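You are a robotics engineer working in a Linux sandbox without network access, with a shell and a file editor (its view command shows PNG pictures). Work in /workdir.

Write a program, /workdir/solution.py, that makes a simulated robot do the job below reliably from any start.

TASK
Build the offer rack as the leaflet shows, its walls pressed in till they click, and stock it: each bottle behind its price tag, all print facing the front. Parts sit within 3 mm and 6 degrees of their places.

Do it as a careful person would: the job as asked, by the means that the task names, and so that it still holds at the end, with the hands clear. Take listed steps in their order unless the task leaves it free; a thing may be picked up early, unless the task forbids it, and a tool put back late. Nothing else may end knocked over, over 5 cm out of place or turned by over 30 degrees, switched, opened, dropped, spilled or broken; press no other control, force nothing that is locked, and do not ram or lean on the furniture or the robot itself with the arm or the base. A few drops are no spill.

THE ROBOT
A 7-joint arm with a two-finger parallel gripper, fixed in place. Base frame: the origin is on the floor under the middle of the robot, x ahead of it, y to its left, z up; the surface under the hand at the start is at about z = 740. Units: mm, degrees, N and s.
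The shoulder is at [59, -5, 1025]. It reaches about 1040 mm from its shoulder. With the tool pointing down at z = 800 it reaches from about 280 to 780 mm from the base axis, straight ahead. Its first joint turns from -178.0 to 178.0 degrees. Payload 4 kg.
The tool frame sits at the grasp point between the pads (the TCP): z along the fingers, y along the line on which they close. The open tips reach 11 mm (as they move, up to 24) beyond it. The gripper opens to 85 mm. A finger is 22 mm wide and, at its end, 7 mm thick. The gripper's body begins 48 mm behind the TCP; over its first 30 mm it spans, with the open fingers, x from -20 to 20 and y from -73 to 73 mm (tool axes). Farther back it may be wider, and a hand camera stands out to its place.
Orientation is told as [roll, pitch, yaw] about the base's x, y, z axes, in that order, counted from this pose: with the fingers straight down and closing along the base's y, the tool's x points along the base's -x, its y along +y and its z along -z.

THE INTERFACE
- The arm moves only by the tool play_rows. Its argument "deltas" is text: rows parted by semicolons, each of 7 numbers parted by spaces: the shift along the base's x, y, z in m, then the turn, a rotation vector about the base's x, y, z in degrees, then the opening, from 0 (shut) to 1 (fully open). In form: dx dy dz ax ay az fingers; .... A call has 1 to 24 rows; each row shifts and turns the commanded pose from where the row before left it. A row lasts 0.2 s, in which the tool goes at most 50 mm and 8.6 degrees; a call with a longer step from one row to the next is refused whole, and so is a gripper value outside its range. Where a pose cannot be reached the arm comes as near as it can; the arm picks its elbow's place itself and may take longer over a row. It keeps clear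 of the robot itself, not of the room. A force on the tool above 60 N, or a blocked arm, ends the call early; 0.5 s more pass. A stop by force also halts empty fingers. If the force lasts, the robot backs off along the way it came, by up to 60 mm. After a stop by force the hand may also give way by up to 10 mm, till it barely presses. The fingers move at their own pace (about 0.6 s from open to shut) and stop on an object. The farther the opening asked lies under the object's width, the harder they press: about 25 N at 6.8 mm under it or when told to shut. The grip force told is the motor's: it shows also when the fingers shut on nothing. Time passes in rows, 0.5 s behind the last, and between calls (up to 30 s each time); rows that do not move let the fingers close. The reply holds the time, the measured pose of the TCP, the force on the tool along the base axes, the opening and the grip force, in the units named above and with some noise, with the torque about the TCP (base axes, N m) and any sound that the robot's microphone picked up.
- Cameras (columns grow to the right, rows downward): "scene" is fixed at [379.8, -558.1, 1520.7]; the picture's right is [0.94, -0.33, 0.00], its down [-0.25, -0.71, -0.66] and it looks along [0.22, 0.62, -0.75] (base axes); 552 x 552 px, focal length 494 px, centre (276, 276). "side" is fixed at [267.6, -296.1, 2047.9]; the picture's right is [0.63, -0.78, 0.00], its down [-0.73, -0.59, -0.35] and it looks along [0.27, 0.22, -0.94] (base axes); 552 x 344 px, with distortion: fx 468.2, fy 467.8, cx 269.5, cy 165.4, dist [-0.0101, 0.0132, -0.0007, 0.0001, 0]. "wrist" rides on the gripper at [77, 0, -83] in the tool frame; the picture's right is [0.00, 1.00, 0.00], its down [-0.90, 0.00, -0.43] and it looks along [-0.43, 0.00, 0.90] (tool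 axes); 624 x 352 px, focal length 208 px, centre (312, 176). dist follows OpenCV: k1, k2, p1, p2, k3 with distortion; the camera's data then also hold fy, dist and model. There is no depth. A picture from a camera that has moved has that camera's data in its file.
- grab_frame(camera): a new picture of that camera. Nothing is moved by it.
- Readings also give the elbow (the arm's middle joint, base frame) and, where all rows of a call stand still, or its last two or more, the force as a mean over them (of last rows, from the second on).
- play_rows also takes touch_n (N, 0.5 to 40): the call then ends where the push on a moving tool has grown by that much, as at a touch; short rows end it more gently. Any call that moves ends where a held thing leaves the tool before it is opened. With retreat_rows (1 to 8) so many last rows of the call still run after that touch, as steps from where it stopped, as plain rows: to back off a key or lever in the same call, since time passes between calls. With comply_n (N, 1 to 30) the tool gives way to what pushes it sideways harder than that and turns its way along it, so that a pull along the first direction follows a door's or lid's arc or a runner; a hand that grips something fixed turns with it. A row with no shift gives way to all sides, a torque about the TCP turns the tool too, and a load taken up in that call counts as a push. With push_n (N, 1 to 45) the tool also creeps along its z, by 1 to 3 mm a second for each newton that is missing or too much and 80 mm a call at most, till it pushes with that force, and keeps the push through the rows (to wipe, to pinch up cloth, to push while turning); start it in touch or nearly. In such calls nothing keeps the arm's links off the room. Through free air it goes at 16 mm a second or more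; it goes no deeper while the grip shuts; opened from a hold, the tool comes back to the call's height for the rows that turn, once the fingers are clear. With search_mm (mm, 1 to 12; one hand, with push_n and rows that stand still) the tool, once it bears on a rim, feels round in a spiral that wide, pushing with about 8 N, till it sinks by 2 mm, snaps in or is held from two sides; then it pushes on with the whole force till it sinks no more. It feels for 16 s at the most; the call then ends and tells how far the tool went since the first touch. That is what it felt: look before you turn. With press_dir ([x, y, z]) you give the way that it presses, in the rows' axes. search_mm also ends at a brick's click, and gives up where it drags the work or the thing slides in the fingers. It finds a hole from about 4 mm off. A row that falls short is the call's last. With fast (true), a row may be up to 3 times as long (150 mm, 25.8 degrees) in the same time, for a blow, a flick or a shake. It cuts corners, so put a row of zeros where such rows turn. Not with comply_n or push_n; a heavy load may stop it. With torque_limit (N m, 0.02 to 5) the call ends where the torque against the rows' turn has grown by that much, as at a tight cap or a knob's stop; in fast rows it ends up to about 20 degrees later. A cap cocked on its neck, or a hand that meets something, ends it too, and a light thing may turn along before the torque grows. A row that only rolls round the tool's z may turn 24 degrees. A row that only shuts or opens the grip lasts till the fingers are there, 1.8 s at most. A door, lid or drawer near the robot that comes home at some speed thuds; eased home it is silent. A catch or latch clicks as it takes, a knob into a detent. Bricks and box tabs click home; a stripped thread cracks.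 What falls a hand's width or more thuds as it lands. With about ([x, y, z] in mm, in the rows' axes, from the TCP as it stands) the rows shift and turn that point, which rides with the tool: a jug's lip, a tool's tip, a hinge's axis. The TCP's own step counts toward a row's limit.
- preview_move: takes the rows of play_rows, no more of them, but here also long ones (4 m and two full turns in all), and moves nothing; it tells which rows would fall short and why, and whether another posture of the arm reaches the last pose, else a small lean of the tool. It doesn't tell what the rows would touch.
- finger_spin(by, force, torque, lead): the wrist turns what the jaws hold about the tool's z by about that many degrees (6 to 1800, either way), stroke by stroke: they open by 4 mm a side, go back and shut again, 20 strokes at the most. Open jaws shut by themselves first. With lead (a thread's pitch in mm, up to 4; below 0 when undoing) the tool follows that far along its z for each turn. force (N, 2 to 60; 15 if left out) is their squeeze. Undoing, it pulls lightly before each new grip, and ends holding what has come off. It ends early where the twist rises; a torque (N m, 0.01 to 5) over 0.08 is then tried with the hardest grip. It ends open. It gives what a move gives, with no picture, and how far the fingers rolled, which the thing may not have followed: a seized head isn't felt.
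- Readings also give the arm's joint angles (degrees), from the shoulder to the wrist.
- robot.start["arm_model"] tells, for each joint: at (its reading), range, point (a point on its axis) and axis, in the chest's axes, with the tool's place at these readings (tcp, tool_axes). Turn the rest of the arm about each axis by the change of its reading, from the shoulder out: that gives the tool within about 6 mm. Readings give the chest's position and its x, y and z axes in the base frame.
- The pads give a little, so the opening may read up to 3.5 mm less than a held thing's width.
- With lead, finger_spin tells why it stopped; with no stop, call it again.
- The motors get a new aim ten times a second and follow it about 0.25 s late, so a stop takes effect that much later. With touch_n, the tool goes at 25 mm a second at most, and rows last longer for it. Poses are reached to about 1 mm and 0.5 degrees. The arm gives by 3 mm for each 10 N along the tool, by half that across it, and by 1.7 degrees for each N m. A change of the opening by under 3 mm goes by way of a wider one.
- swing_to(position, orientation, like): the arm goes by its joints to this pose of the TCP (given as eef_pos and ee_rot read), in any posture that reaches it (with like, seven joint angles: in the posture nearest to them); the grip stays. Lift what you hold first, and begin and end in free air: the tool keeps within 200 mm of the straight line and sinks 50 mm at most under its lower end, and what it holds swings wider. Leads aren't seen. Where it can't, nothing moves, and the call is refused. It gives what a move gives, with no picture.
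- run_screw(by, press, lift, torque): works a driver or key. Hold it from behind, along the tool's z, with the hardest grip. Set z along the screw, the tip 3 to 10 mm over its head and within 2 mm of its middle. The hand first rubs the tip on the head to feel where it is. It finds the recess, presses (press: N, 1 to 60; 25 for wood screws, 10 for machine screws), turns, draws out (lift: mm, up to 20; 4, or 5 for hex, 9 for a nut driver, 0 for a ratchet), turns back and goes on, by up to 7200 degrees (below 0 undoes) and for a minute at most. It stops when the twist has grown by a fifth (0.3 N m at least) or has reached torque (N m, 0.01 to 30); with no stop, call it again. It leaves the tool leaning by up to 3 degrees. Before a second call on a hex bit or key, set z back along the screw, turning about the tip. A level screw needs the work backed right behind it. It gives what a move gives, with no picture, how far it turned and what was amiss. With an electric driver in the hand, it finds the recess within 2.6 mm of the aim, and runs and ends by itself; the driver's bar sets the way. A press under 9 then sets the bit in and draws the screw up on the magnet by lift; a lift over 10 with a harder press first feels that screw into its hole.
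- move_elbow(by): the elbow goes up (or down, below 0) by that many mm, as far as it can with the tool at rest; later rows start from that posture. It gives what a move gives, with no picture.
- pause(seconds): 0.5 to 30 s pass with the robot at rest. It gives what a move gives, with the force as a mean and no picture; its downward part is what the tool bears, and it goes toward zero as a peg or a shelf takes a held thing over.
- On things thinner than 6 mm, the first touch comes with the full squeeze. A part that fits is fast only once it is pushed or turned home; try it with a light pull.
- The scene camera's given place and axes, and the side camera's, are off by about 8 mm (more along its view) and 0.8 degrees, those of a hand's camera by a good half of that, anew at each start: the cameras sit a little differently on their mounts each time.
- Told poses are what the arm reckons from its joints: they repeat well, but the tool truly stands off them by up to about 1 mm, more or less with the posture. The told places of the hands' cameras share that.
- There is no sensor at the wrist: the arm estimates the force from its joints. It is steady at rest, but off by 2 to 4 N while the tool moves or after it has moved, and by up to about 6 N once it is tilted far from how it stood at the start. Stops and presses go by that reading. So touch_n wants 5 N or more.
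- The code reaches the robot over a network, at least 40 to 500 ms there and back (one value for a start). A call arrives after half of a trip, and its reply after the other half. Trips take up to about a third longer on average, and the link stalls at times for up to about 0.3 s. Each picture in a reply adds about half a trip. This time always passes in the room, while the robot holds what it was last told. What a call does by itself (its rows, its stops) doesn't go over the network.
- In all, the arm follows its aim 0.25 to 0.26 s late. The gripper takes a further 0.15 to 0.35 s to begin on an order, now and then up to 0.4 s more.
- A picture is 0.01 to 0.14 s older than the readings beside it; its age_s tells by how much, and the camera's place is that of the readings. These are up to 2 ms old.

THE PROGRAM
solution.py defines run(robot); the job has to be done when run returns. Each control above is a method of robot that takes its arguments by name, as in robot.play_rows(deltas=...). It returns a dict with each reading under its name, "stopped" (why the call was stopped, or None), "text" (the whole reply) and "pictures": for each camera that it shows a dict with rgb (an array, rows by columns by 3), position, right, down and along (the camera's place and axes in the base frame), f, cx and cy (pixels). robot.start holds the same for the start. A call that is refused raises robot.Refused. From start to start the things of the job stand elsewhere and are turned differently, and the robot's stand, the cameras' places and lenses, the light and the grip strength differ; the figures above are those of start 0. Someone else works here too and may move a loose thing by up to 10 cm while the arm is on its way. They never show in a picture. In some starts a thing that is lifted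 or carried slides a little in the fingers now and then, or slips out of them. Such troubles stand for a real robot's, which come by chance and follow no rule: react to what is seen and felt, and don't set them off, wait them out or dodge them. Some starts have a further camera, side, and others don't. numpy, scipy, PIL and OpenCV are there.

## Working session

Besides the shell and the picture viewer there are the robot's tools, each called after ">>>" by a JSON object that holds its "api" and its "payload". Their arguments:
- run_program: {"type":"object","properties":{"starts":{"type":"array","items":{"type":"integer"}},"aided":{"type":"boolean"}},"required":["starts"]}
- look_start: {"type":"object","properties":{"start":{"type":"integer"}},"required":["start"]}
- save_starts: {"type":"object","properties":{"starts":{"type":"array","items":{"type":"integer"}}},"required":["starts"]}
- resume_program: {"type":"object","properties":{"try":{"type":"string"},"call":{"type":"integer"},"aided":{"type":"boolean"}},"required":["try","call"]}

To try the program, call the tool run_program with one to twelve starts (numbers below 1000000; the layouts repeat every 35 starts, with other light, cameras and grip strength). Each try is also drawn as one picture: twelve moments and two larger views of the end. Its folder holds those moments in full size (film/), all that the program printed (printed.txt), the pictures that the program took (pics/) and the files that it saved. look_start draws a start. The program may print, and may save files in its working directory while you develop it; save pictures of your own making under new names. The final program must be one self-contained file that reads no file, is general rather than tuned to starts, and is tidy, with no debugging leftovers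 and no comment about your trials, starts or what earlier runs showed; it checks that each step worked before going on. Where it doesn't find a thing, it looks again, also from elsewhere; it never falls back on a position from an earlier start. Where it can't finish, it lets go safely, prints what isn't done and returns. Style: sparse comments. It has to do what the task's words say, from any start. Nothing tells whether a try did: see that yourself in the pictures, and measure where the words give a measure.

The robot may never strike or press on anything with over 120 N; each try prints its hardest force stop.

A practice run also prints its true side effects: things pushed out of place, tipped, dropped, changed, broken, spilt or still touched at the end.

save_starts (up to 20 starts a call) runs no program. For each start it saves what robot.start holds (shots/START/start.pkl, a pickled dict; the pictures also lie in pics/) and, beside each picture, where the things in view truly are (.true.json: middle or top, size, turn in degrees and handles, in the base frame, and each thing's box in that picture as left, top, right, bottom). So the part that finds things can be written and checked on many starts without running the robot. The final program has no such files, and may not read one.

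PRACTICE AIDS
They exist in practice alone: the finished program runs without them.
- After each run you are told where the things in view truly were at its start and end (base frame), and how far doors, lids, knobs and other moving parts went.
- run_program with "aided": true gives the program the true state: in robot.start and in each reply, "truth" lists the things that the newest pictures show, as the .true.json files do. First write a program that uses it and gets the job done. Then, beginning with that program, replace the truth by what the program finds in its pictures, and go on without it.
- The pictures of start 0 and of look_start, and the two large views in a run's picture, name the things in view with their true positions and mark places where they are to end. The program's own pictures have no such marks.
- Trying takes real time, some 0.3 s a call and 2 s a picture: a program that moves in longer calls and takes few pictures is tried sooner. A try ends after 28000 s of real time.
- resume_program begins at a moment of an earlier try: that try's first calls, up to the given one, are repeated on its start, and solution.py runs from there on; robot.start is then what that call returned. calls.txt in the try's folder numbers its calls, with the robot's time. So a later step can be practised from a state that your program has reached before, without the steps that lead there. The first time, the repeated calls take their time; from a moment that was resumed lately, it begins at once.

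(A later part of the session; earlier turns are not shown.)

```bash
cd /workdir && cat src/d3_world.py
```

```text
# ---------------------------------------------------------------- what stands where

CELL = 6.0
GROUND = np.dstack([*np.mgrid[200:1250:CELL, -650:900:CELL], np.full((175, 259), TABLE)])
STOCK = Counter({HEADER: 1, LUTEIN: 2, IRON: 2, FENCE: 1, DIVIDER: 3, LUTEIN_TAG: 1, IRON_TAG: 1})
SURE, LIKELY, PRESENT = 0.55, 0.38, 0.3


def cells_under(points):
    return tuple(np.clip((points[..., k] - GROUND[0, 0, k]) / CELL + 0.5, 0, GROUND.shape[k] - 1).astype(int) for k in (0, 1))


def table_top(views):
    """The table, and which cells of the ground it covers."""
    wood = np.zeros(GROUND.shape[:2])
    for view in views:
        row, column, clear = view.index(*view.project(GROUND))
        wood += clear * view.odds[WOOD, row, column]
    wood = cv2.morphologyEx(np.uint8(wood > 0.8), cv2.MORPH_OPEN, np.ones((3, 3)))
    _, pieces, stats, _ = cv2.connectedComponentsWithStats(wood)
    outline = cv2.convexHull(cv2.findNonZero(np.uint8(pieces == 1 + stats[1:, cv2.CC_STAT_AREA].argmax())))
    outline = cv2.approxPolyDP(outline, 1, True)
    table = Thing(Table(GROUND[outline[:, 0, 1], outline[:, 0, 0]]), HERE)
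    return table, cv2.fillConvexPoly(np.zeros_like(wood), outline, 1) > 0


def sightings(shape, backdrops, table, limit):
    """Points over the table where several views show the shape's colour and nothing known has it."""
    heights = np.array([5, 17, 30, 45, 62, 82, 104, 150.0])
    points = GROUND[table] + heights[:, None, None] * UP
    votes, seen = np.zeros((2, *points.shape[:2]))
    for backdrop in backdrops:
        view = backdrop.view
        known = backdrop.known[shape.colour]
        colour = view.odds[shape.colour] * ~known
        pixels, depth = view.project(points)
        row, column, clear = view.index(pixels, depth)
        clear &= (backdrop.depth[row // 2, column // 2] > depth - 3) & ~known[row, column]
        votes += clear * cv2.dilate(colour, np.ones((5, 5)))[row, column]
        seen += clear
    votes /= seen + 1.5
    best, level = np.zeros((2, *table.shape))
    best[table], level[table] = votes.max(0), heights[votes.argmax(0)]
    own, wide = (cv2.GaussianBlur(best, (0, 0), shape.radius / CELL * share) for share in (0.25, 1.0))
    best = (best > 0.42) * (1 + best + own - wide)
    while best.any() and limit:
        cell = np.unravel_index(best.argmax(), best.shape)
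        yield GROUND[cell] + level[cell] * UP
        best[np.linalg.norm(GROUND - GROUND[cell], axis=2) < 0.55 * shape.radius + 12] = 0
        limit -= 1


def scatter(shape, point, rest, number):
    """Random poses that put a patch of the shape's colour at the point, or over it if it is to rest so."""
    points, _, paints = shape.patches
    if rest:
        R = rot(2, RANDOM.uniform(0, 360, number)) @ rest.R
    else:
        R = Rotation.from_quat(RANDOM.normal(size=(number, 4))).as_matrix()
    p = point - np.einsum("nij,nj->ni", R, RANDOM.choice(points[paints == shape.colour], number))
    if rest:
        p[:, 2] = rest.p[2]
    return Pose(p, R)


def clutter(backdrops, things, table):
    """The height to which each cell is taken by something unknown. The blur round known things does not count."""
    halos, maps = [(cKDTree(thing.skin), 11 if thing.shape is LEAFLET else 22) for thing in things], []
    for backdrop in backdrops:
        odds = backdrop.view.odds[:, ::2, ::2]
        free = odds[WOOD] + odds[FLOOR] + (backdrop.paint > WOOD) * np.take_along_axis(odds, backdrop.paint[None], 0)[0]
        rim = cv2.morphologyEx(np.uint8(backdrop.paint + 1), cv2.MORPH_GRADIENT, np.ones((3, 3))) > 0
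        maps.append((cv2.erode(free, np.ones((2, 2))), rim))
    height = np.zeros(table.shape)
    for z in range(4, 290, 12):
        cells = cv2.dilate(np.uint8(height >= z - 24), np.ones((3, 3))).astype(bool) & table if z > 24 else table
        points = GROUND[cells] + z * UP
        taken, seen = np.zeros((2, len(points)))
        for backdrop, (free, rim) in zip(backdrops, maps):
            pixels, depth = backdrop.view.project(points)
            row, column, clear = backdrop.view.index(pixels, depth)
            at = row // 2, column // 2
            clear &= (backdrop.depth[at] > depth + 2) & ~rim[at]
            taken += clear * (1 - free[at])
            seen += clear
        taken = taken > 0.62 * seen + 0.6
        for skin, width in halos:
            taken[taken] = skin.query(points[taken], distance_upper_bound=width)[0] > width
        height[cells] = np.where(taken, z + 8, height[cells])
    return height


class World:
    def __init__(self):
        self.things, self.plinth = [], None
        self.tint = self.mount = self.table = self.top = None
        self.clutter = np.zeros((1, 3))
        self.room = np.zeros(GROUND.shape[:2])

    @property
    def seated(self):
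        return [thing for thing in self.things if thing.place]

    @property
    def loose(self):
        return [thing for thing in self.things if not thing.place and thing.shape not in (PLINTH, LEAFLET)]

    @property
    def pedestals(self):
        return [thing for thing in self.loose if isinstance(thing.shape, Bottle) and thing.upright and thing.pose.p[2] < TABLE + 5]

    def part_at(self, place):
        return next((thing for thing in self.seated if np.linalg.norm(thing.place.p - place.p) < 8), None)

    def place_near(self, thing, distance, angle):
        """The open place that this thing stands at, to within so many mm and degrees, or None."""
        for shape, place in STEPS:
            if shape is thing.shape and self.part_at(place) in (None, thing):
                for way in ways(shape, place):
                    if thing.pose.near(self.plinth.pose @ way, distance, angle):
                        return way
        return None

    def over_rack(self, point, margin=0):
        return box_distance_each(self.plinth.pose.local(point[None]))[0] <= margin

    def others(self, *skip):
        return [thing for thing in self.things if thing not in skip]

    def scene(self, *skip):
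        return [self.table, *self.others(*skip)]

    def backdrops(self, views, *skip):
        return [Backdrop(view, self.scene(*skip)) for view in views]

    def obstacles(self, *skip):
        return np.vstack([self.clutter] + [thing.skin for thing in self.others(*skip)])

    def bare_table(self, margin):
        """Points of the table that lie this far from its edge and from anything unknown."""
        return GROUND[::2, ::2][self.room[::2, ::2] > margin][:, :2]

    def in_working_space(self, point):
        """It lies over the table, or between the table and the robot."""
        corners = np.vstack([self.table.shape.outline, SHOULDER[:2]])
        return cv2.pointPolygonTest(cv2.convexHull(corners.astype(np.float32)), point[:2].tolist(), False) > 0

    def move_rack(self, pose):
        motion = pose @ self.plinth.pose.inverse()
        for thing in self.seated:
            thing.pose = motion @ thing.pose
        self.plinth.pose = pose

    def view(self, picture, tool, gap):
        view = View(picture, tool, gap, self.tint, self.mount)
        self.tint = view.tint
        return view

    # ------------------------------------------------------------ finding

    def supports(self, point):
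        """The levels on which something seen at this point may rest."""
        levels = [TABLE]
        for thing in self.things:
            if thing is self.plinth and self.over_rack(point, 15):
                levels += [TABLE + PLINTH_TOP, TABLE + SEAT]
            elif isinstance(thing.shape, Bottle) and thing.upright and np.hypot(*(thing.pose.p - point)[:2]) < 70:
                levels += [thing.pose.p[2] + Bottle.height]
        return levels

    def find(self, shape, views, guesses=(), levels=None, area=True):
        """The likeliest further thing of this shape in the views, or None. One that has stayed put is favoured."""
        backdrops = self.backdrops(views)
        sure, thing = self.best_fit(shape, backdrops, [guess.pose for guess in guesses if not guess.askew], LEVEL)
        sure += 0.15 * (sure > LIKELY) + 0.15 * (sure > 0.15 and not levels and self.over_rack(thing.middle))
        if sure < 0.75:
            points = list(sightings(shape, backdrops, self.top & area, 20))
            starts = [scatter(shape, point, rest.raised(level), 1500 if shape.radius > 100 else 500)
                      for point in points for rest, level in product(shape.rests(), levels or self.supports(point))]
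            sure, thing = max((sure, thing), self.best_fit(shape, backdrops, starts, LEVEL), key=lambda fit: fit[0])
        if sure < SURE and not levels:
            starts = [scatter(shape, point, None, 3000) for point in points] + [guess.pose for guess in (*guesses, thing) if guess]
            sure_askew, askew = self.best_fit(shape, backdrops, starts, FREE)
            if sure_askew > sure + 0.08:
                sure, thing = sure_askew, askew
        return thing if sure > LIKELY else None

    def best_fit(self, shape, backdrops, starts, freedom):
        middle, views = shape.height / 2 * UP, [backdrop.view for backdrop in backdrops]
        freedom = freedom * np.repeat([max(shape.radius / 60, 0.6), 1], 3)
        rough = [search(shape.patches, backdrops, start, freedom, (7, 4), middle) for start in starts]
        rough = [Thing(shape, pose, askew=freedom.all()) for score, pose in rough if score > 0]
        rough.sort(key=lambda thing: -quality(backdrops, thing))
        fits, tried = [(0, None)], []
        for thing in rough:
            if len(tried) < 10 and not any(thing.pose.near(other, 8, 20) for other in tried):
                tried.append(thing.pose)
                spreads = (6, 4, 3, 2, 1.2) if freedom.all() else (3, 1.5)
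                thing.pose = search(shape.patches, backdrops, thing.pose, freedom, spreads, middle)[1]
                refine(views, [thing], self.scene(), 4 * freedom)
                fits.append((quality(backdrops, thing) - 0.3 * (not self.could_be(thing)), thing))
        return max(fits, key=lambda fit: fit[0])

    def could_be(self, thing, *skip):
        """It rests on something and reaches into nothing."""
        skin = thing.skin
        gaps = {other: other.shape.distance(other.pose.local(skin)).min() for other in self.others(*skip)}
        if gaps.get(self.plinth, 1) < 0:
            gaps[self.plinth] = min(gaps[self.plinth] + FOOT, 0)
        gaps[self.table] = thing.pose.apply(thing.shape.corners)[:, 2].min() - TABLE
        rests = self.plinth not in gaps or any(gap < 7 for other, gap in gaps.items() if other.shape not in (LEAFLET, HEADER))
        return rests and min(gaps.values()) > -6 and self.table.shape.inland(thing.middle) > 6

    def find_plinth(self, views, seated):
        """The plinth's pose, or None. While it is bare, only its pockets tell it from a sheet, and its front."""
        shape, found = Rack(seated) if seated else PLINTH, []
        if self.plinth:
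            before = Thing(shape, self.plinth.pose)
            seen, _, wood = self.tally(views, before)
            around = np.linalg.norm(GROUND - before.pose.p, axis=2) < 200
            moved = wood > 0.03 * seen and self.find(shape, views, [before], [TABLE], around)
            found += [moved] if moved else [before] * bool(wood < 0.2 * seen)
        else:
            for _ in range(2):
                self.things += filter(None, [self.find(shape, views, levels=[TABLE])])
            found, self.things = self.things, []
        if seated or not found:
            return found[0].pose if found else None
        turned = [Thing(PLINTH, thing.pose @ flat(0, 0, turn, 0)) for thing in found for turn in (0, 90, 180, 270)]
        for way in turned:
            refine(views, [way], self.scene(), 4 * LEVEL)
        backdrops, before = self.backdrops(views), self.plinth.pose if self.plinth else HERE
        return max(turned, key=lambda way: pocket_contrast(backdrops, way) + 0.5 * way.pose.near(before, 200, 45)).pose

    def find_parts(self, views, before):
        """Find the loose parts, given those known before; returns the shapes of which one is missing."""
        missing = list((STOCK - Counter(thing.shape for thing in self.seated)).elements())
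        self.things += [replace(thing, place=None) for thing in before]
        self.things = self.others(*(thing for thing in self.loose if not self.has_stayed(views, thing)))
        stayed = self.loose
        # What bears or hides a part may be known only the second time round.
        for shape in missing + list(STOCK):
            if shape in missing:
                old = next((thing for thing in stayed if thing.shape is shape and thing in self.things), None)
                self.things = self.others(old)
                guesses = [old] if old else [thing for thing in before if thing.shape is shape]
                if thing := self.find(shape, views, guesses) or old and replace(old):
                    self.things.append(thing)
                    missing.remove(shape)
        return missing

    def find_all(self, views):
        """Find everything anew; returns the shapes of which one is missing."""
        before, seated, self.things = self.things, self.seated, []
        self.table, self.top = table_top(views)
        pose = self.find_plinth(views, seated)
        if pose is None:
            self.things = before
            return [PLINTH]
        self.plinth = self.plinth or Thing(PLINTH, pose)
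        self.things += [self.plinth, *seated]
        self.move_rack(pose)
        for _ in range(2):
            leaflets = [thing for thing in before if thing.shape is LEAFLET]
            self.things += filter(None, [self.find(LEAFLET, views, leaflets, [TABLE])])
        if self.mount is None:
            self.calibrate(views)
        self.track_rack(views)
        self.things = self.others(*(thing for thing in seated if self.absent(views, thing)))
        rack = [self.plinth, *self.seated]
        missing = self.find_parts(views, [thing for thing in before if thing.shape in STOCK and thing not in rack])
        self.track_rack(views)
        for thing in self.others(*rack):
            refine(views, [thing], self.scene(thing), 3 * thing.freedom)
            self.turn_by_label(views, thing)
        height = clutter(self.backdrops(views), self.things, self.top)
        self.clutter = np.vstack([GROUND[0, :1], *(GROUND[height > z] + (z + 4) * UP for z in range(4, 290, 12))])
        well_seen = sum(view.index(*view.project(GROUND))[2] for view in views) > 1
        self.room = CELL * cv2.distanceTransform(np.uint8(self.top & well_seen & (height == 0)), cv2.DIST_L2, 5)
        return missing

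    def calibrate(self, views):
        """Solve for the camera's seat on its mount together with the plinth's pose."""
        mount, plinth = np.zeros(6), self.plinth
        if self.mount:
            mount = HERE.step_to(self.mount)
        for reach in (9, 7, 5, 4, 3, 2, 2):
            rows = []
            for view in views:
                outline = Outline(Backdrop(view, self.scene(plinth)), plinth)
                if len(outline.points):
                    by_camera = -outline.leverage(view.camera.p) @ np.kron(np.eye(2), view.camera.R)
                    rows.append(np.c_[by_camera, outline.leverage(plinth.middle), np.transpose(outline.match(reach))])
            rows = np.vstack(rows)
            spread = np.r_[3, 3, 6, 0.5, 0.5, 0.5, 10 * LEVEL]
            step = solve(rows[:, :12], rows[:, 12], rows[:, 13], spread, reach / 4, np.r_[mount, np.zeros(6)])
            mount += step[:6]
            self.mount = HERE.stepped(mount)
            self.move_rack(about(plinth.middle, step[6:]) @ plinth.pose)
            for view in views:
                view.remount(self.mount)

    # ------------------------------------------------------------ keeping track

    def track_rack(self, views):
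        """Follow the rack through a small shift; False if it is not there."""
        plinth, before = self.plinth, self.plinth.pose
        rack = [plinth] + [thing for thing in self.seated if thing.shape.clicks]
        refine(views, rack, self.scene(*rack), 3 * LEVEL, (6, 3.5, 2, 2))
        for thing in self.seated:
            if thing not in rack:
                thing.pose = plinth.pose @ before.inverse() @ thing.pose
        whole = Thing(Rack(rack[1:]), plinth.pose)
        seen, right, wood = sum(backdrop.tally(whole) for backdrop in self.backdrops(views, *rack))
        return right - 2 * wood >= 0.53 * seen - 0.025 * whole.shape.area

    def refit(self, backdrops, thing, trial):
        """The trial thing moved to its best fit close by, and the merit of that."""
        shape, spreads = trial.shape, (3, 3, 2, 2, 1.5, 1) if trial.askew else (3, 2, 2, 1.2)
        _, trial.pose = search(shape.patches, backdrops, trial.pose, trial.freedom, spreads, shape.height / 2 * UP)
        for _ in range(1 + 2 * trial.askew):
            refine([backdrop.view for backdrop in backdrops], [trial], self.scene(thing), 3 * trial.freedom)
        if isinstance(shape, Bottle):
            trial.pose = trial.pose @ flat(0, 0, (trial.pose.inverse() @ thing.pose).yaw, 0)
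        return quality(backdrops, trial) + closeness(backdrops, trial), trial

    def settle(self, backdrops, thing, merit, fit):
        """Try whether a thing that fits poorly leans on something, or lies the other way round."""
        flips = (0, 180) if isinstance(fit.shape, Plate) and not fit.upright else (0,)
        tilts = (0, -20, 20, -40, 40) if isinstance(fit.shape, Plate) else (0,)
        trials = [fit.tumbled(rot(1, flip) @ rot(0, tilt)) for flip, tilt in product(flips, tilts)]
        fits = [self.refit(backdrops, thing, trial) for trial in trials]
        best = max(fits, key=itemgetter(0))[1]
        fits += [self.refit(backdrops, thing, level) for level in best.levelled() if level.pose.near(best.pose, 30, 30)]
        fits = [(gain - 0.1 * other.askew, other) for gain, other in fits
                if not other.pose.near(fit.pose, 4, 5) and self.could_be(other, thing)]
        return max([(merit + 0.05, fit), *fits], key=itemgetter(0))[1]

    def track(self, views, thing):
        """Follow a loose thing through a small shift; False if it is not there."""
        shape, backdrops = thing.shape, self.backdrops(views, thing)
        trials = [replace(thing)]
        if isinstance(shape, Plate) and not thing.place:
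            if self.place_near(thing, 5, 10):
                trials.append(replace(thing, pose=thing.pose.raised(FOOT)))
            if shape.panel:
                trials.append(replace(thing, pose=thing.pose @ HALF_TURN))
        if thing.askew:
            trials += [level for level in thing.levelled() if self.could_be(level, thing)]
        fits = (self.refit(backdrops, thing, trial) for trial in trials)
        merit, fit = max(((merit - 0.1 * fit.askew, fit) for merit, fit in fits), key=itemgetter(0))
        if merit < (0.9 if fit.upright else 1.15) and not thing.place:
            fit = self.settle(backdrops, thing, merit, fit)
        seen, _, wood = backdrops[-1].tally(fit) / shape.area
        there = quality(backdrops, fit) > (PRESENT if self.over_rack(thing.middle) else LIKELY) and wood < 0.3 * seen + 0.08
        if there:
            thing.pose, thing.askew = fit.pose, fit.askew
        return there

    def turn_by_label(self, views, thing):
        """Take a standing bottle's turn from its label; False if too little of that is seen to be sure."""
        if not (isinstance(thing.shape, Bottle) and thing.upright) or thing.place:
            return True
        turn, fit = read_label(self.backdrops(views, thing), thing, 0.2 * self.over_rack(thing.middle))
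        if fit > (SURE if abs(turn) < 12 else LIKELY):
            thing.pose = thing.pose @ flat(0, 0, turn, 0)
        return fit > SURE

    def tally(self, views, thing):
        """The shares of the thing's surface that are in sight, that show its paint and that show wood."""
        return sum(backdrop.tally(thing) for backdrop in self.backdrops(views, thing)) / thing.shape.area

    def has_stayed(self, views, thing):
        """The thing is found again where it was, or shows there from under something else."""
        seen, right, wood = self.tally(views, thing)
        return self.track(views, thing) or right > 0.25 * seen > wood

    def absent(self, views, thing):
        """A bottle of the rack does not show where it should."""
        seen, right, _ = self.tally(views, thing)
        return isinstance(thing.shape, Bottle) and right < 0.3 * (seen - 0.05)

    def vanished(self, views, *skip):
        """The things in whose place the views show bare table."""
        tallies = {thing: self.tally(views, thing) for thing in self.others(*skip)}
        return [thing for thing, (seen, _, wood) in tallies.items() if wood > 0.6 * seen + 0.08 and not self.track(views, thing)]
```

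```bash
cd /workdir && cat src/e_plan.py
```

```text
# ---------------------------------------------------------------- planning

HOVER = 42.0
FOOT_GAP = 24.0
JOINT_SWEEP = np.array([1, 1, 0.7, 0.7, 0.4, 0.4, 0.2])
DRAWN_IN = (13, 0, 88, 0, 79)
EASY_REACH = 560.0
HOPELESS = 40.0
COST, FIRST = attrgetter("cost"), itemgetter(0)


def strain(tool, gap, obstacles, lift=HOVER):
    """How hard it is for the hand to come down to this pose (inf: it cannot)."""
    cost, _ = posture(tool, tool.raised(lift))
    if not np.isfinite(cost) or hand_bottom(tool, gap) < TABLE + 5 or hand_bottom(tool, gap, 3) < TABLE + 16:
        return np.inf
    fingers, body = hand_clearance(tool, gap, obstacles), hand_clearance(tool, gap, obstacles, first=2)
    if fingers < 1 or body < 4:
        return np.inf
    return cost + 4 * max(0, 1 - fingers / 9) ** 2 + 12 * max(0, 1 - body / 24) ** 2


def backed(tool, by):
    return tool.shifted(-by * tool.R[:, 2])


def nearby(points, pose, radius=420):
    return points[np.hypot(*(points[:, :2] - pose.p[:2]).T) < radius]


@dataclass(frozen=True, eq=False)
class Pick:
    cost: float
    hold: Pose = None
    entry: Pose = None
    closing: Pose = None
    gap: float = 0.0
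    by_foot: bool = False


@dataclass(frozen=True, eq=False)
class Move:
    cost: float
    pick: Pick = None
    goal: Pose = None
    pedestal: Thing = None
    place: Pose = None
    nudge: bool = False
    stroke: np.ndarray = None


def tipped(pivot, angle):
    R = rot(0, angle)
    return Pose(pivot - R @ pivot, R)


def plan_pick(part, hold, obstacles):
    """A plate out of upright reach is met with a leaning hand and tipped into line with it."""
    shape, tool = part.shape, part.pose @ hold
    best = Pick(strain(tool, shape.open_gap, obstacles), hold, tool, tool, shape.open_gap)
    if best.cost > 4:
        narrow = Pick(strain(tool, shape.release_gap + 2, obstacles) + 2, hold, tool, tool, shape.release_gap + 2)
        best = min(best, narrow, key=COST)
    if best.cost <= 4 or isinstance(shape, Bottle) or not part.upright or abs(part.pose.p[2] - TABLE) > 5:
        return best
    toward = np.sign(part.pose.local(SHOULDER)[1])
    pinch = (shape.height - shape.bite / 2) * UP
    for lean in (10, 18, 26, 34, 42, -10, -18):
        cost = 2.5 + (lean / 17) ** 2
        if cost >= best.cost:
            continue
        angle = -toward * lean
        entry = part.pose @ tipped(pinch, angle) @ hold
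        gap = shape.thick + 15 + shape.bite * np.tan(np.radians(abs(lean)))
        cost += strain(entry, gap, obstacles)
        edge = np.array([0, -np.sign(angle) * shape.foot[1] / 2, 0])
        for pivot, extra in ((edge, 0), (pinch, 2)):
            if cost + extra < best.cost:
                leaning = part.pose @ tipped(pivot, angle)
                closing = leaning @ hold
                room = cKDTree(obstacles).query(leaning.apply(shape.skin))[0].min()
                if room > 9 and np.isfinite(strain(closing, gap, obstacles)):
                    best = Pick(cost + extra, hold, entry, closing, gap)
    return best


def best_move(shape, part, goals, at_start, at_goal):
    """The cheapest direct move; with no part or no goals, only the other end counts."""
    best = Move(np.inf)
    for hold, cost in holds(shape):
        if cost >= best.cost:
            break
        goal = None
        if goals:
            strains = [strain(goal @ hold, shape.release_gap, at_goal, shape.lift) for goal in goals]
            cost, goal = cost + min(strains), goals[np.argmin(strains)]
        if cost < best.cost:
            pick = plan_pick(part, hold, at_start) if part else Pick(0, hold)
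            if cost + pick.cost < best.cost:
                best = Move(cost + pick.cost, pick, goal)
    return best


def picks(world, part):
    """The ways in which a part can be taken where it is, easiest first."""
    near, options = nearby(world.obstacles(part), part.pose), []
    for hold, cost in holds(part.shape):
        if (part.pose @ hold).R[2, 2] < -0.4:
            pick = plan_pick(part, hold, near)
            options.append(replace(pick, cost=cost + pick.cost))
    for hold, cost in part.shape.foot_holds() if isinstance(part.shape, Plate) else ():
        tool = part.pose @ hold
        if tool.R[2, 2] < -0.5:
            options.append(Pick(cost + strain(tool.raised(4), FOOT_GAP, near), hold, tool, tool, FOOT_GAP, True))
    options = [pick for pick in options if np.isfinite(pick.cost)]
    return sorted((pick for pick in options if part.upright or np.isfinite(posture(backed(pick.entry, HOVER))[0])), key=COST)


def free_spots(world, part):
    """Bare places on the table with room for the part, some way apart, easiest to reach first."""
    spots = world.bare_table(part.shape.radius + 6)
    spots = spots[cKDTree(world.obstacles(part)[:, :2]).query(spots)[0] > part.shape.radius + 12]
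    spots = spots[np.argsort(abs(np.hypot(*spots.T) - EASY_REACH) + 0.6 * np.hypot(*(spots - part.pose.p[:2]).T))]
    while len(spots):
        yield spots[0]
        spots = spots[np.hypot(*(spots - spots[0]).T) > 45]


def rest_for(world, part, hold, then=None, drawback=lambda spot: 0):
    """The cost and pose of standing a part in this hold on the table, to be taken by the hold `then`."""
    shape, obstacles, best = part.shape, world.obstacles(part), (np.inf, None)
    spots = ((drawback(spot), spot) for spot in free_spots(world, part))
    for k, (extra, spot) in enumerate(islice((option for option in spots if np.isfinite(option[0])), 35)):
        near = nearby(obstacles, flat(*spot, 0))
        for rest in (flat(*spot, yaw) for yaw in range(0, 360, 20)):
            cost = extra + strain(rest @ hold, shape.open_gap, near)
            if then and cost < best[0]:
                cost += strain(rest @ then, shape.open_gap, near)
            if cost < best[0] and world.in_working_space(backed(rest @ hold, HAND).p):
                best = cost, rest
        if best[0] < 0.4 * (k + 1):
            break
    return best


def perch(world, part, hold, bottle, spot):
    """The cost and pose of standing a plate that is held by its foot on the cap of a bottle at this spot."""
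    near, best = nearby(world.obstacles(part, bottle), flat(*spot, 0)), (np.inf, None)
    above_cap = cKDTree(near[near[:, 2] > TABLE + Bottle.height + 3])
    x = hold.apply(tip_reach(FOOT) * UP)[0]
    for yaw in range(0, 360, 10):
        rest = flat(*spot, yaw, TABLE + Bottle.height) @ flat(np.sign(x) * BESIDE_CAP - x, 0, 0, 0)
        level = rest @ hold
        cost = posture(level, level.raised(30), backed(level, 40))[0]
        if cost < best[0] and world.in_working_space(backed(level, HAND).p):
            room = min(hand_clearance(level, FOOT_GAP, near), hand_clearance(backed(level, 40), FOOT_GAP, near),
                       above_cap.query(rest.apply(part.shape.skin))[0].min())
            cost += 12 * max(0, 1 - room / 24) ** 2
            if room > 5 and cost < best[0]:
                best = cost, rest
    return best


def plan_standing(world, part, then=None, **options):
    """Stand a part on bare table. A lying plate is held by its foot, so it goes onto a cap, with room for a level hand."""
    best, tilts = Move(np.inf), set()
    for pick in picks(world, part):
        tilt = round(pick.hold.R[2, 0], 1)
        if pick.by_foot and pick.cost < best.cost:
            for bottle in world.pedestals:
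                cost, rest = perch(world, part, pick.hold, bottle, bottle.pose.p[:2])
                best = min(best, Move(pick.cost + cost, pick, rest, bottle), key=COST)
        elif pick.cost < best.cost and tilt not in tilts and len(tilts) < 5:
            tilts.add(tilt)
            cost, rest = rest_for(world, part, pick.hold, then, **options)
            best = min(best, Move(pick.cost + cost, pick, rest), key=COST)
    return best


def pulls(world, part):
    """Shifts that crowd a lying part no more than it is, those into the open first. Crosswise, a bottle rolls a little way."""
    skin, obstacles, rolls = part.skin[::2], world.obstacles(part), isinstance(part.shape, Bottle)
    level = (obstacles[:, 2] > skin[:, 2].min() + 3) & (obstacles[:, 2] < skin[:, 2].max() + 14)
    others, table = cKDTree(obstacles[level, :2]), cKDTree(world.bare_table(20))
    crowd, off_table = (others.query(skin[:, :2])[0] < 7).sum(), table.query(part.middle[:2])[0]
    options = []
    for heading in range(0, 360, 90 if rolls else 20):
        across = rolls and heading % 180 > 0
        for distance in range(10, 21 if across else 250, 10):
            shift = rot(2, bearing(part.pose.R[:, 2]) + heading) @ (distance, 0, 0)
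            gaps, middle = others.query((skin + shift)[:, :2])[0], (part.middle + shift)[:2]
            if (gaps < 7).sum() > 1.2 * crowd or table.query(middle)[0] > max(off_table, 10):
                break
            if distance % (20 if across else 40) == 0:
                cost = distance / 80 + abs(np.hypot(*middle) - EASY_REACH) / 70 - min(gaps.min(), 60) / 20
                options.append((cost, shift, across))
    return [option[1:] for option in sorted(options, key=FIRST)]


def presses(part):
    """Poses in which the shut fingertips hover just over a lying part, each with a measure of how poor it is."""
    shape = part.shape
    spots = product((0, -0.5, 0.5) if shape.clicks else (0,), (0.5, 0.3, 0.7))
    for (x, z), lean, heading, roll in product(spots, (0, 22, 42), range(0, 360, 45), (0, 90, 180, 270)):
        if lean or not roll:
            R = rot(2, bearing(part.pose.R[:, 2]) + heading) @ rot(1, lean) @ rot(2, roll) @ TOOL_DOWN
            top = part.pose.apply(np.array([x * shape.radius, 0, z * shape.height])) + (shape.width / 2 + 10) * UP
            tool = Pose(top - tip_reach(0) * R[:, 2], R)
            yield tool.raised(top[2] - hand_bottom(tool, 0)), (lean / 25) ** 2 + abs(x) + 3 * abs(z - 0.5)


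def plan_drag(world, part):
    """Pull a lying part along under the shut fingertips, if possible to where it is easily taken."""
    here, near, best = part.pose, nearby(world.obstacles(part), part.pose, 600), Move(np.inf)
    tools = sorted(((cost + strain(tool, 0, near), tool) for tool, cost in presses(part)), key=FIRST)
    tools = [option for option in tools[:30] if np.isfinite(option[0])]
    for rank, (shift, rolls) in enumerate(pulls(world, part)[:16] if tools else ()):
        if rank / 2 + tools[0][0] >= best.cost:
            break
        lead, stroke = -shift / 2 * rolls, shift * (1 + rolls)
        cost, tool = min(((cost + sum(strain(tool.shifted(lead + share * stroke), 0, near) for share in (0.3, 0.6, 1))
                           + posture(tool.shifted(lead), tool.shifted(lead + stroke))[0], tool) for cost, tool in tools), key=FIRST)
        part.pose = here.shifted(shift)
        cost = (cost + rank) / 2 + min([pick.cost for pick in picks(world, part)] + [HOPELESS])
        best = min(best, Move(cost, Pick(0, entry=tool.shifted(lead)), part.pose, stroke=stroke), key=COST)
        part.pose = here
    return best


def plan_move(world, part, place):
    """Straight to the place, or first to where it can be taken in a better hold."""
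    shape, obstacles = part.shape, world.obstacles(part)
    almost = world.place_near(part, 13, 20)
    goals = [world.plinth.pose @ way for way in ([almost] if almost else ways(shape, place))]
    at_start, at_goal = nearby(obstacles, part.pose), nearby(obstacles, goals[0])
    if part.upright or almost:
        move = best_move(shape, part, goals, at_start, at_goal)
        move = replace(move, place=move.goal and world.plinth.pose.inverse() @ move.goal, nudge=bool(almost))
        if move.cost < 6 or almost and move.pick:
            return move
    put = best_move(shape, None, goals, None, at_goal)
    stand = plan_standing(world, part, put.pick and put.pick.hold)
    if part.upright:
        return min(move, replace(stand, cost=stand.cost + put.cost + 5), key=COST)
    if min((pick.cost for pick in picks(world, part)), default=np.inf) < 9:
        return stand
    drag = plan_drag(world, part)
    return drag if drag.cost + 4 < stand.cost else stand


def clearings(world, part):
    """Other things whose move may let the hand get on with this part, each with the planner of that move."""
    outline = cKDTree(part.skin[:, :2])

    def gap(thing):
        return outline.query(thing.skin[:, :2])[0].min()

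    def crowding(spot):
        return 0 if outline.query(spot)[0] > 175 else np.inf

    for pick in [pick for pick in picks(world, part) if pick.by_foot][:1]:
        for bottle in world.pedestals:
            yield bottle, partial(plan_standing, world, bottle,
                                  drawback=lambda spot: crowding(spot) + perch(world, part, pick.hold, bottle, spot)[0])
    for thing in sorted(world.loose, key=gap):
        if thing is not part and gap(thing) < 110:
            yield thing, partial(plan_standing, world, thing, drawback=crowding) if thing.upright else partial(plan_drag, world, thing)


def placing_costs(world, plinth):
    """How hard each step is with the plinth at this pose."""
    around = nearby(world.obstacles(world.plinth, *world.seated), plinth)
    rack = plinth.apply(PLINTH.skin)
    for shape, place in STEPS:
        if not world.part_at(place):
            yield best_move(shape, None, ways(shape, plinth @ place), None, np.vstack([around, rack])).cost
        rack = np.vstack([rack, (plinth @ place).apply(shape.skin)])


def plinth_holds(world):
    """Holds with one fingertip in the middle pocket and one in a side pocket, or on a wall."""
    if not world.seated:
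        for x, flip, tilt in product((-29.5, 29.5), (90, 270), (0, 10, -10)):
            R = rot(0, tilt) @ rot(2, flip) @ TOOL_DOWN
            tip = np.array([x, 7.5, PLINTH_TOP - 6.5 + 11 * abs(R[1, 2])])
            yield Pose(tip - tip_reach(46) * R[:, 2], R), 51.5, 46, (tilt / 10) ** 2
    for wall in world.seated:
        if wall.shape in (FENCE, DIVIDER):
            for hold, cost in holds(wall.shape)[:30]:
                yield wall.place @ hold, wall.shape.open_gap, wall.shape.thick, cost


def plan_shift(world):
    """(hold, gap, width, pose) to slide the plinth to if some place is beyond reach, else None."""
    here = world.plinth.pose
    if max(placing_costs(world, here), default=0) < 11:
        return None
    obstacles = world.obstacles(world.plinth, *world.seated)
    tree, table = cKDTree(obstacles[:, :2]), cKDTree(world.bare_table(4))
    room = min(14.0, tree.query(here.apply(PLINTH.skin)[:, :2])[0].min() - 1)
    inward = bearing(SHOULDER - here.p)
    grips = list(plinth_holds(world))
    for reach in (44, 75, 110):
        best = (np.inf, None)
        for heading, turn in product((0, 35, -35, 65, -65), (0, 22, -22)):
            step = np.r_[rot(2, inward + heading) @ (reach, 0, 0), 0, 0, turn]
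            way = np.vstack([here.stepped(step * t).apply(PLINTH.skin)[:, :2] for t in (0.3, 0.6, 1)])
            there = here.stepped(step)
            outline = there.apply(PLINTH.skin)
            fresh = box_distance_each(here.local(outline)) > 15
            if tree.query(way)[0].min() < room or table.query(outline[fresh, :2])[0].max(initial=0) > 18:
                continue
            grip_cost, grip = min(
                ((cost + strain(here @ hold, gap, obstacles) + strain(there @ hold, gap, obstacles),
                  (hold, gap, width)) for hold, gap, width, cost in grips),
                key=FIRST, default=(np.inf, None))
            total = grip_cost + abs(turn) / 8
            for cost in placing_costs(world, there):
                total += cost if cost < 11 else np.inf
                if total >= best[0]:
                    break
            if total < best[0]:
                best = (total, grip + (there,))
        if best[1]:
            return best[1]
    return None


def box_distance_each(points):
    return np.hypot(*np.maximum(abs(points[:, :2]) - np.divide(PLINTH.size, 2), 0).T)


def sight(tool, points, normals, blockers):
    """How well the wrist camera sees each of these points of a surface."""
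    camera = tool @ CAMERA
    x, y, depth = camera.local(points).T
    clear = (abs(x) < 1.3 * depth) & (-0.75 * depth < y) & (y < 0.08 * depth)
    for thing in blockers:
        eye = thing.pose.local(camera.p)
        rays = thing.pose.local(points) - eye
        for solid in thing.shape.solids:
            clear &= solid.hit(eye, rays) > 0.98
    return clear * np.maximum(dot(normals, unit(camera.p - points)), 0) * np.minimum(200 / depth, 1.1) ** 2


def viewpoints(world, thing, near):
    """Free poses, if possible like the pose `near`, of which each adds most to what is seen of the thing."""
    shape, obstacles = thing.shape, nearby(world.obstacles(), thing.pose, 600)
    points, areas, paints = (part[:150] for part in shape.patches)
    weights = np.ones(len(points))
    if isinstance(shape, Bottle) and world.over_rack(thing.middle):
        weights += 6 * (paints == shape.colour) * (points[:, 2] < 55) * (points[:, 1] < -14)
    points, normals = thing.pose.apply(points), unit(areas) @ thing.pose.R.T
    blockers = [other for other in world.others(thing) if np.linalg.norm(other.middle - thing.middle) < 170 + other.shape.radius]
    q_near = posture(near)[1][0]
    outward = rot(2, bearing(thing.middle))
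    level = rot(2, bearing(-near.R[:, 0])) @ TOOL_DOWN
    leans = [outward @ rot(1, lean) @ outward.T for lean in (0, -22, 18)]
    turns = [near.R] + [lean @ rot(2, turn) @ level for lean in leans for turn in range(0, 360, 45)]
    offsets = (35, 75, 110), (35, -75, 110), (25, 120, 90), (25, -120, 90), (35, 0, 120), (-15, 60, 130), (-15, -60, 130)
    options = []
    for R, offset, further in product(turns, offsets, (0, 65)):
        tool = Pose(thing.middle - R @ np.add(offset, (0, 0, further + max(0, shape.height / 2 - 35))), R)
        q, cost = postures(tool)
        options.append(((cost + abs(q - q_near) @ JOINT_SWEEP / 25).min(), tool))
    options.sort(key=FIRST)
    free = ((cost, tool) for cost, tool in options if cost < 16 and hand_bottom(tool, 85) > TABLE + 50
            and hand_clearance(tool, 85, obstacles) > 22)
    options = [(cost, tool, sight(tool, points, normals, blockers)) for cost, tool in islice(free, 120)]
    seen = np.zeros(len(points))
    while options:
        gains = [np.average(np.sqrt(seen + more), weights=weights) - 0.022 * cost for cost, _, more in options]
        _, tool, more = options[np.argmax(gains)]
        seen += more
        options = [option for option in options if np.linalg.norm((option[1] @ CAMERA).p - (tool @ CAMERA).p) > 70]
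        yield tool


class Route:
    """Finds a clear way for the hand and what it holds."""

    def __init__(self, obstacles, gap, load=None):
        self.obstacles, self.gap = obstacles, gap
        self.tree = cKDTree(obstacles)
        self.load = np.zeros((0, 3)) if load is None else load[::3]

    def bottom(self, tool):
        return tool.apply(self.load)[:, 2].min(initial=hand_bottom(tool, self.gap))

    def clearance(self, tool):
        load = self.tree.query(tool.apply(self.load), distance_upper_bound=60)[0].min(initial=60)
        return min(load, hand_clearance(tool, self.gap, self.obstacles), self.bottom(tool) - TABLE)

    def clear(self, tools, margin):
        """The margin holds throughout, save where an end of the way is itself tighter."""
        run = np.cumsum([0] + [np.linalg.norm(a.p - b.p) for a, b in zip(tools, tools[1:])])
        need = np.minimum(0.6 * self.clearance(tools[0]) + 0.15 * np.maximum(run - 40, 0), margin)
        need = np.minimum(0.6 * self.clearance(tools[-1]) + 0.15 * np.maximum(run[-1] - run - 40, 0), need)
        coarse_first = sorted(range(len(tools)), key=lambda k: -(k & -k))
        return all(self.clearance(tools[k]) >= need[k] for k in coarse_first)

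    def line_clear(self, a, b, margin=12):
        step = a.step_to(b)
        samples = int(np.linalg.norm(step[:3]) / 12 + np.linalg.norm(step[3:]) / 5) + 2
        return self.clear([a.stepped(step * t) for t in np.linspace(0, 1, samples)], margin)

    def exits(self, tool):
        """Ways from this pose into open air, shortest first; each is a list of poses."""
        frame = 38 * rot(2, bearing(tool.p - SHOULDER))
        tight, limit = min(14.0, 0.85 * self.clearance(tool)), np.nan_to_num(posture(tool)[0], posinf=8) + 7
        lean = np.cross(tool.R[:, 2], -UP)
        order = count()
        queue, seen = [(0.0, next(order), (0, 0, 0, 0), [])], set()
        while queue and len(seen) < 900:
            cost, _, cell, way = heappop(queue)
            if cell in seen:
                continue
            pose = tool.stepped(np.r_[frame @ cell[:3], 8 * cell[3] * unit(lean)])
            if way and (posture(*way[1:][-1:], pose)[0] > limit or self.clearance(pose) < tight):
                seen.add(cell)
                continue
            if way and not self.line_clear(way[-1], pose):
                continue
            seen.add(cell)
            way = way + [pose]
            if self.bottom(pose) > TABLE + 108 and self.clearance(pose) > 16:
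                yield way
            for step in product((-1, 0, 1), (-1, 0, 1), (0, 1), range(1 + (8 * cell[3] + 5 < tool.lean))):
                length = np.hypot(*step[:2]) + 0.35 * step[2] + 1.5 * step[3]
                heappush(queue, (cost + length, next(order), tuple(np.add(cell, step)), way))

    def shortened(self, way):
        far = next((k for k in range(len(way) - 1, 1, -1) if self.line_clear(way[0], way[k])), 1)
        return way[:1] + (self.shortened(way[far:]) if len(way) > 1 else [])

    def lifts(self, tools, shifts):
        """By how much each tool, at each shift, must rise to pass over all. Near the way's ends less margin will do."""
        top = np.zeros(GROUND.shape[:2], np.float32)
        np.maximum.at(top, cells_under(self.obstacles), self.obstacles[:, 2])
        discs = (cv2.getStructuringElement(cv2.MORPH_ELLIPSE, (2 * n + 1,) * 2) for n in (1, 2, 3, 4))
        floors = np.array([cv2.dilate(top, disc) + len(disc) * CELL / 2 for disc in discs]).clip(TABLE + HOVER - SAG)
        ends = [(end.p, 0.8 * self.clearance(end)) for end in (tools[0], tools[-1])]
        body = np.vstack([self.load, hand_points(self.gap)])
        for tool in tools:
            margin = np.min([tight + 0.15 * np.hypot(*(tool.p + shifts - p)[:, :2].T) for p, tight in ends], 0)
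            points = tool.apply(body) + shifts[:, None]
            grade = np.clip(margin // CELL - 1, 0, 3).astype(int)[:, None]
            yield (floors[(grade, *cells_under(points))] - points[..., 2]).max(1)

    def skim(self, spine, table, awkward):
        """The risk and the poses of a way beside this one that keeps low, round things rather than over them."""
        start, goal = spine[0], spine[-1]
        shifts = np.arange(-6, 7)[:, None] * 26 * unit(np.cross(UP, goal.p - start.p))
        first, last = (0, 6), (len(spine) - 1, 6)
        lifts = np.array(list(self.lifts(spine, shifts)))
        lifts[first] = lifts[last] = 0
        limit = min(max(awkward(start), awkward(goal)), 12) + 5
        queue, ways = [(0.0, first, None)], {None: []}
        while queue and last not in ways:
            cost, cell, before = heappop(queue)
            if cell in ways:
                continue
            pose = spine[cell[0]].shifted(shifts[cell[1]]).raised(lifts[cell])
            way = ways[before] + [pose]
            z = max(pose.p[2] for pose in way[-2:])
            if any(awkward(pose.raised(z - pose.p[2]) if z > pose.p[2] + 2 else pose) > limit for pose in way[-2:]):
                continue
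            ways[cell] = way
            edge = table.inland(pose.apply(self.load.mean(0)))
            risk = (self.bottom(pose) - TABLE + SAG) / HOVER + np.clip(90 - edge, 0, 120) / 25
            for step in (1, -1), (1, 0), (1, 1), (0, -1), (0, 1):
                to = cell[0] + step[0], cell[1] + step[1]
                if to[0] < len(spine) and 0 <= to[1] < len(shifts):
                    climb = abs(spine[to[0]].p[2] + lifts[to] - pose.p[2])
                    heappush(queue, (cost + risk * np.hypot(*step) + climb / 12, to, cell))
        if last in ways:
            heights = maximum_filter1d([pose.p[2] for pose in ways[last]], 3)
            way = [start, *(pose.raised(z - pose.p[2]) for pose, z in zip(ways[last], heights)), goal]
            if all(awkward(b) < limit + 3 and self.line_clear(a, b) for a, b in pairwise(way)):
                return cost, way[1:]
        return np.inf, None

    def carry(self, start, q_start, goal, q_goal, table):
        """A low way for a held part, with the wrist turning early or late; or None."""
        def awkward(pose):
            """Rows leave the elbow to the robot, so the way must suit it upright."""
            return postures(pose)[1][len(SWIVELS) * (q_start[5] < 0)]

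        spines = []
        for share in (0.05, 0.45, 0.9):
            turned = np.r_[(q_start + share * (q_goal - q_start))[:6], q_goal[6]]
            qs = *sweep(q_start, turned)[1:], *sweep(turned, q_goal)[1:-1]
            spines.append([start, *(forward(q)[0] for q in qs), goal])
        return min((self.skim(spine, table, awkward) for spine in spines), key=FIRST)[1]

    def swing_clear(self, qa, qb):
        tools = [forward(q)[0] for q in sweep(qa, qb)]
        return min(map(self.bottom, tools)) > TABLE + 100 and self.clear(tools, 32)

    def find(self, start, q_start, goal, q_goal):
        """(poses to rise by, joint angles to swing through, poses to come down by), as low as is safe."""
        outs, ins = self.exits(start), self.exits(goal)
        out, into = next(outs, None), next(ins, None)
        for height in (0, 140, 175, 210, 245, 280):
            while out and self.bottom(out[-1]) < TABLE + height:
                out = next(outs, None)
            while into and self.bottom(into[-1]) < TABLE + height:
                into = next(ins, None)
            if not out or not into:
                break
            path = [nearest_posture(out[-1], q_start), nearest_posture(into[-1], q_goal)]
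            if self.swing_clear(*path):
                return self.shortened(out), path, self.shortened(into)[::-1]
        ends = [self.draw_in(start, q_start), self.draw_in(goal, q_goal)]
        if None in ends or not self.swing_clear(ends[0][2], ends[1][2]):
            return None
        return ends[0][0], [*ends[0][1:], *ends[1][:0:-1]], ends[1][0][::-1]

    def draw_in(self, tool, like):
        """A way out and on to a posture high up near the robot."""
        for way in islice(self.exits(tool), 150):
            q = nearest_posture(way[-1], like)
            hub = np.r_[q[0], DRAWN_IN, q[6]]
            if self.swing_clear(q, hub):
                return self.shortened(way), q, hub
        return None


def sweep(qa, qb):
    return np.linspace(qa, qb, int(abs(qb - qa) @ JOINT_SWEEP / 2.5) + 3)


def nearest_posture(tool, like):
    q, cost = postures(tool)
    return q[np.argmin(abs(q - like).sum(1) + np.where(np.isfinite(cost), cost, 1e4))]
```

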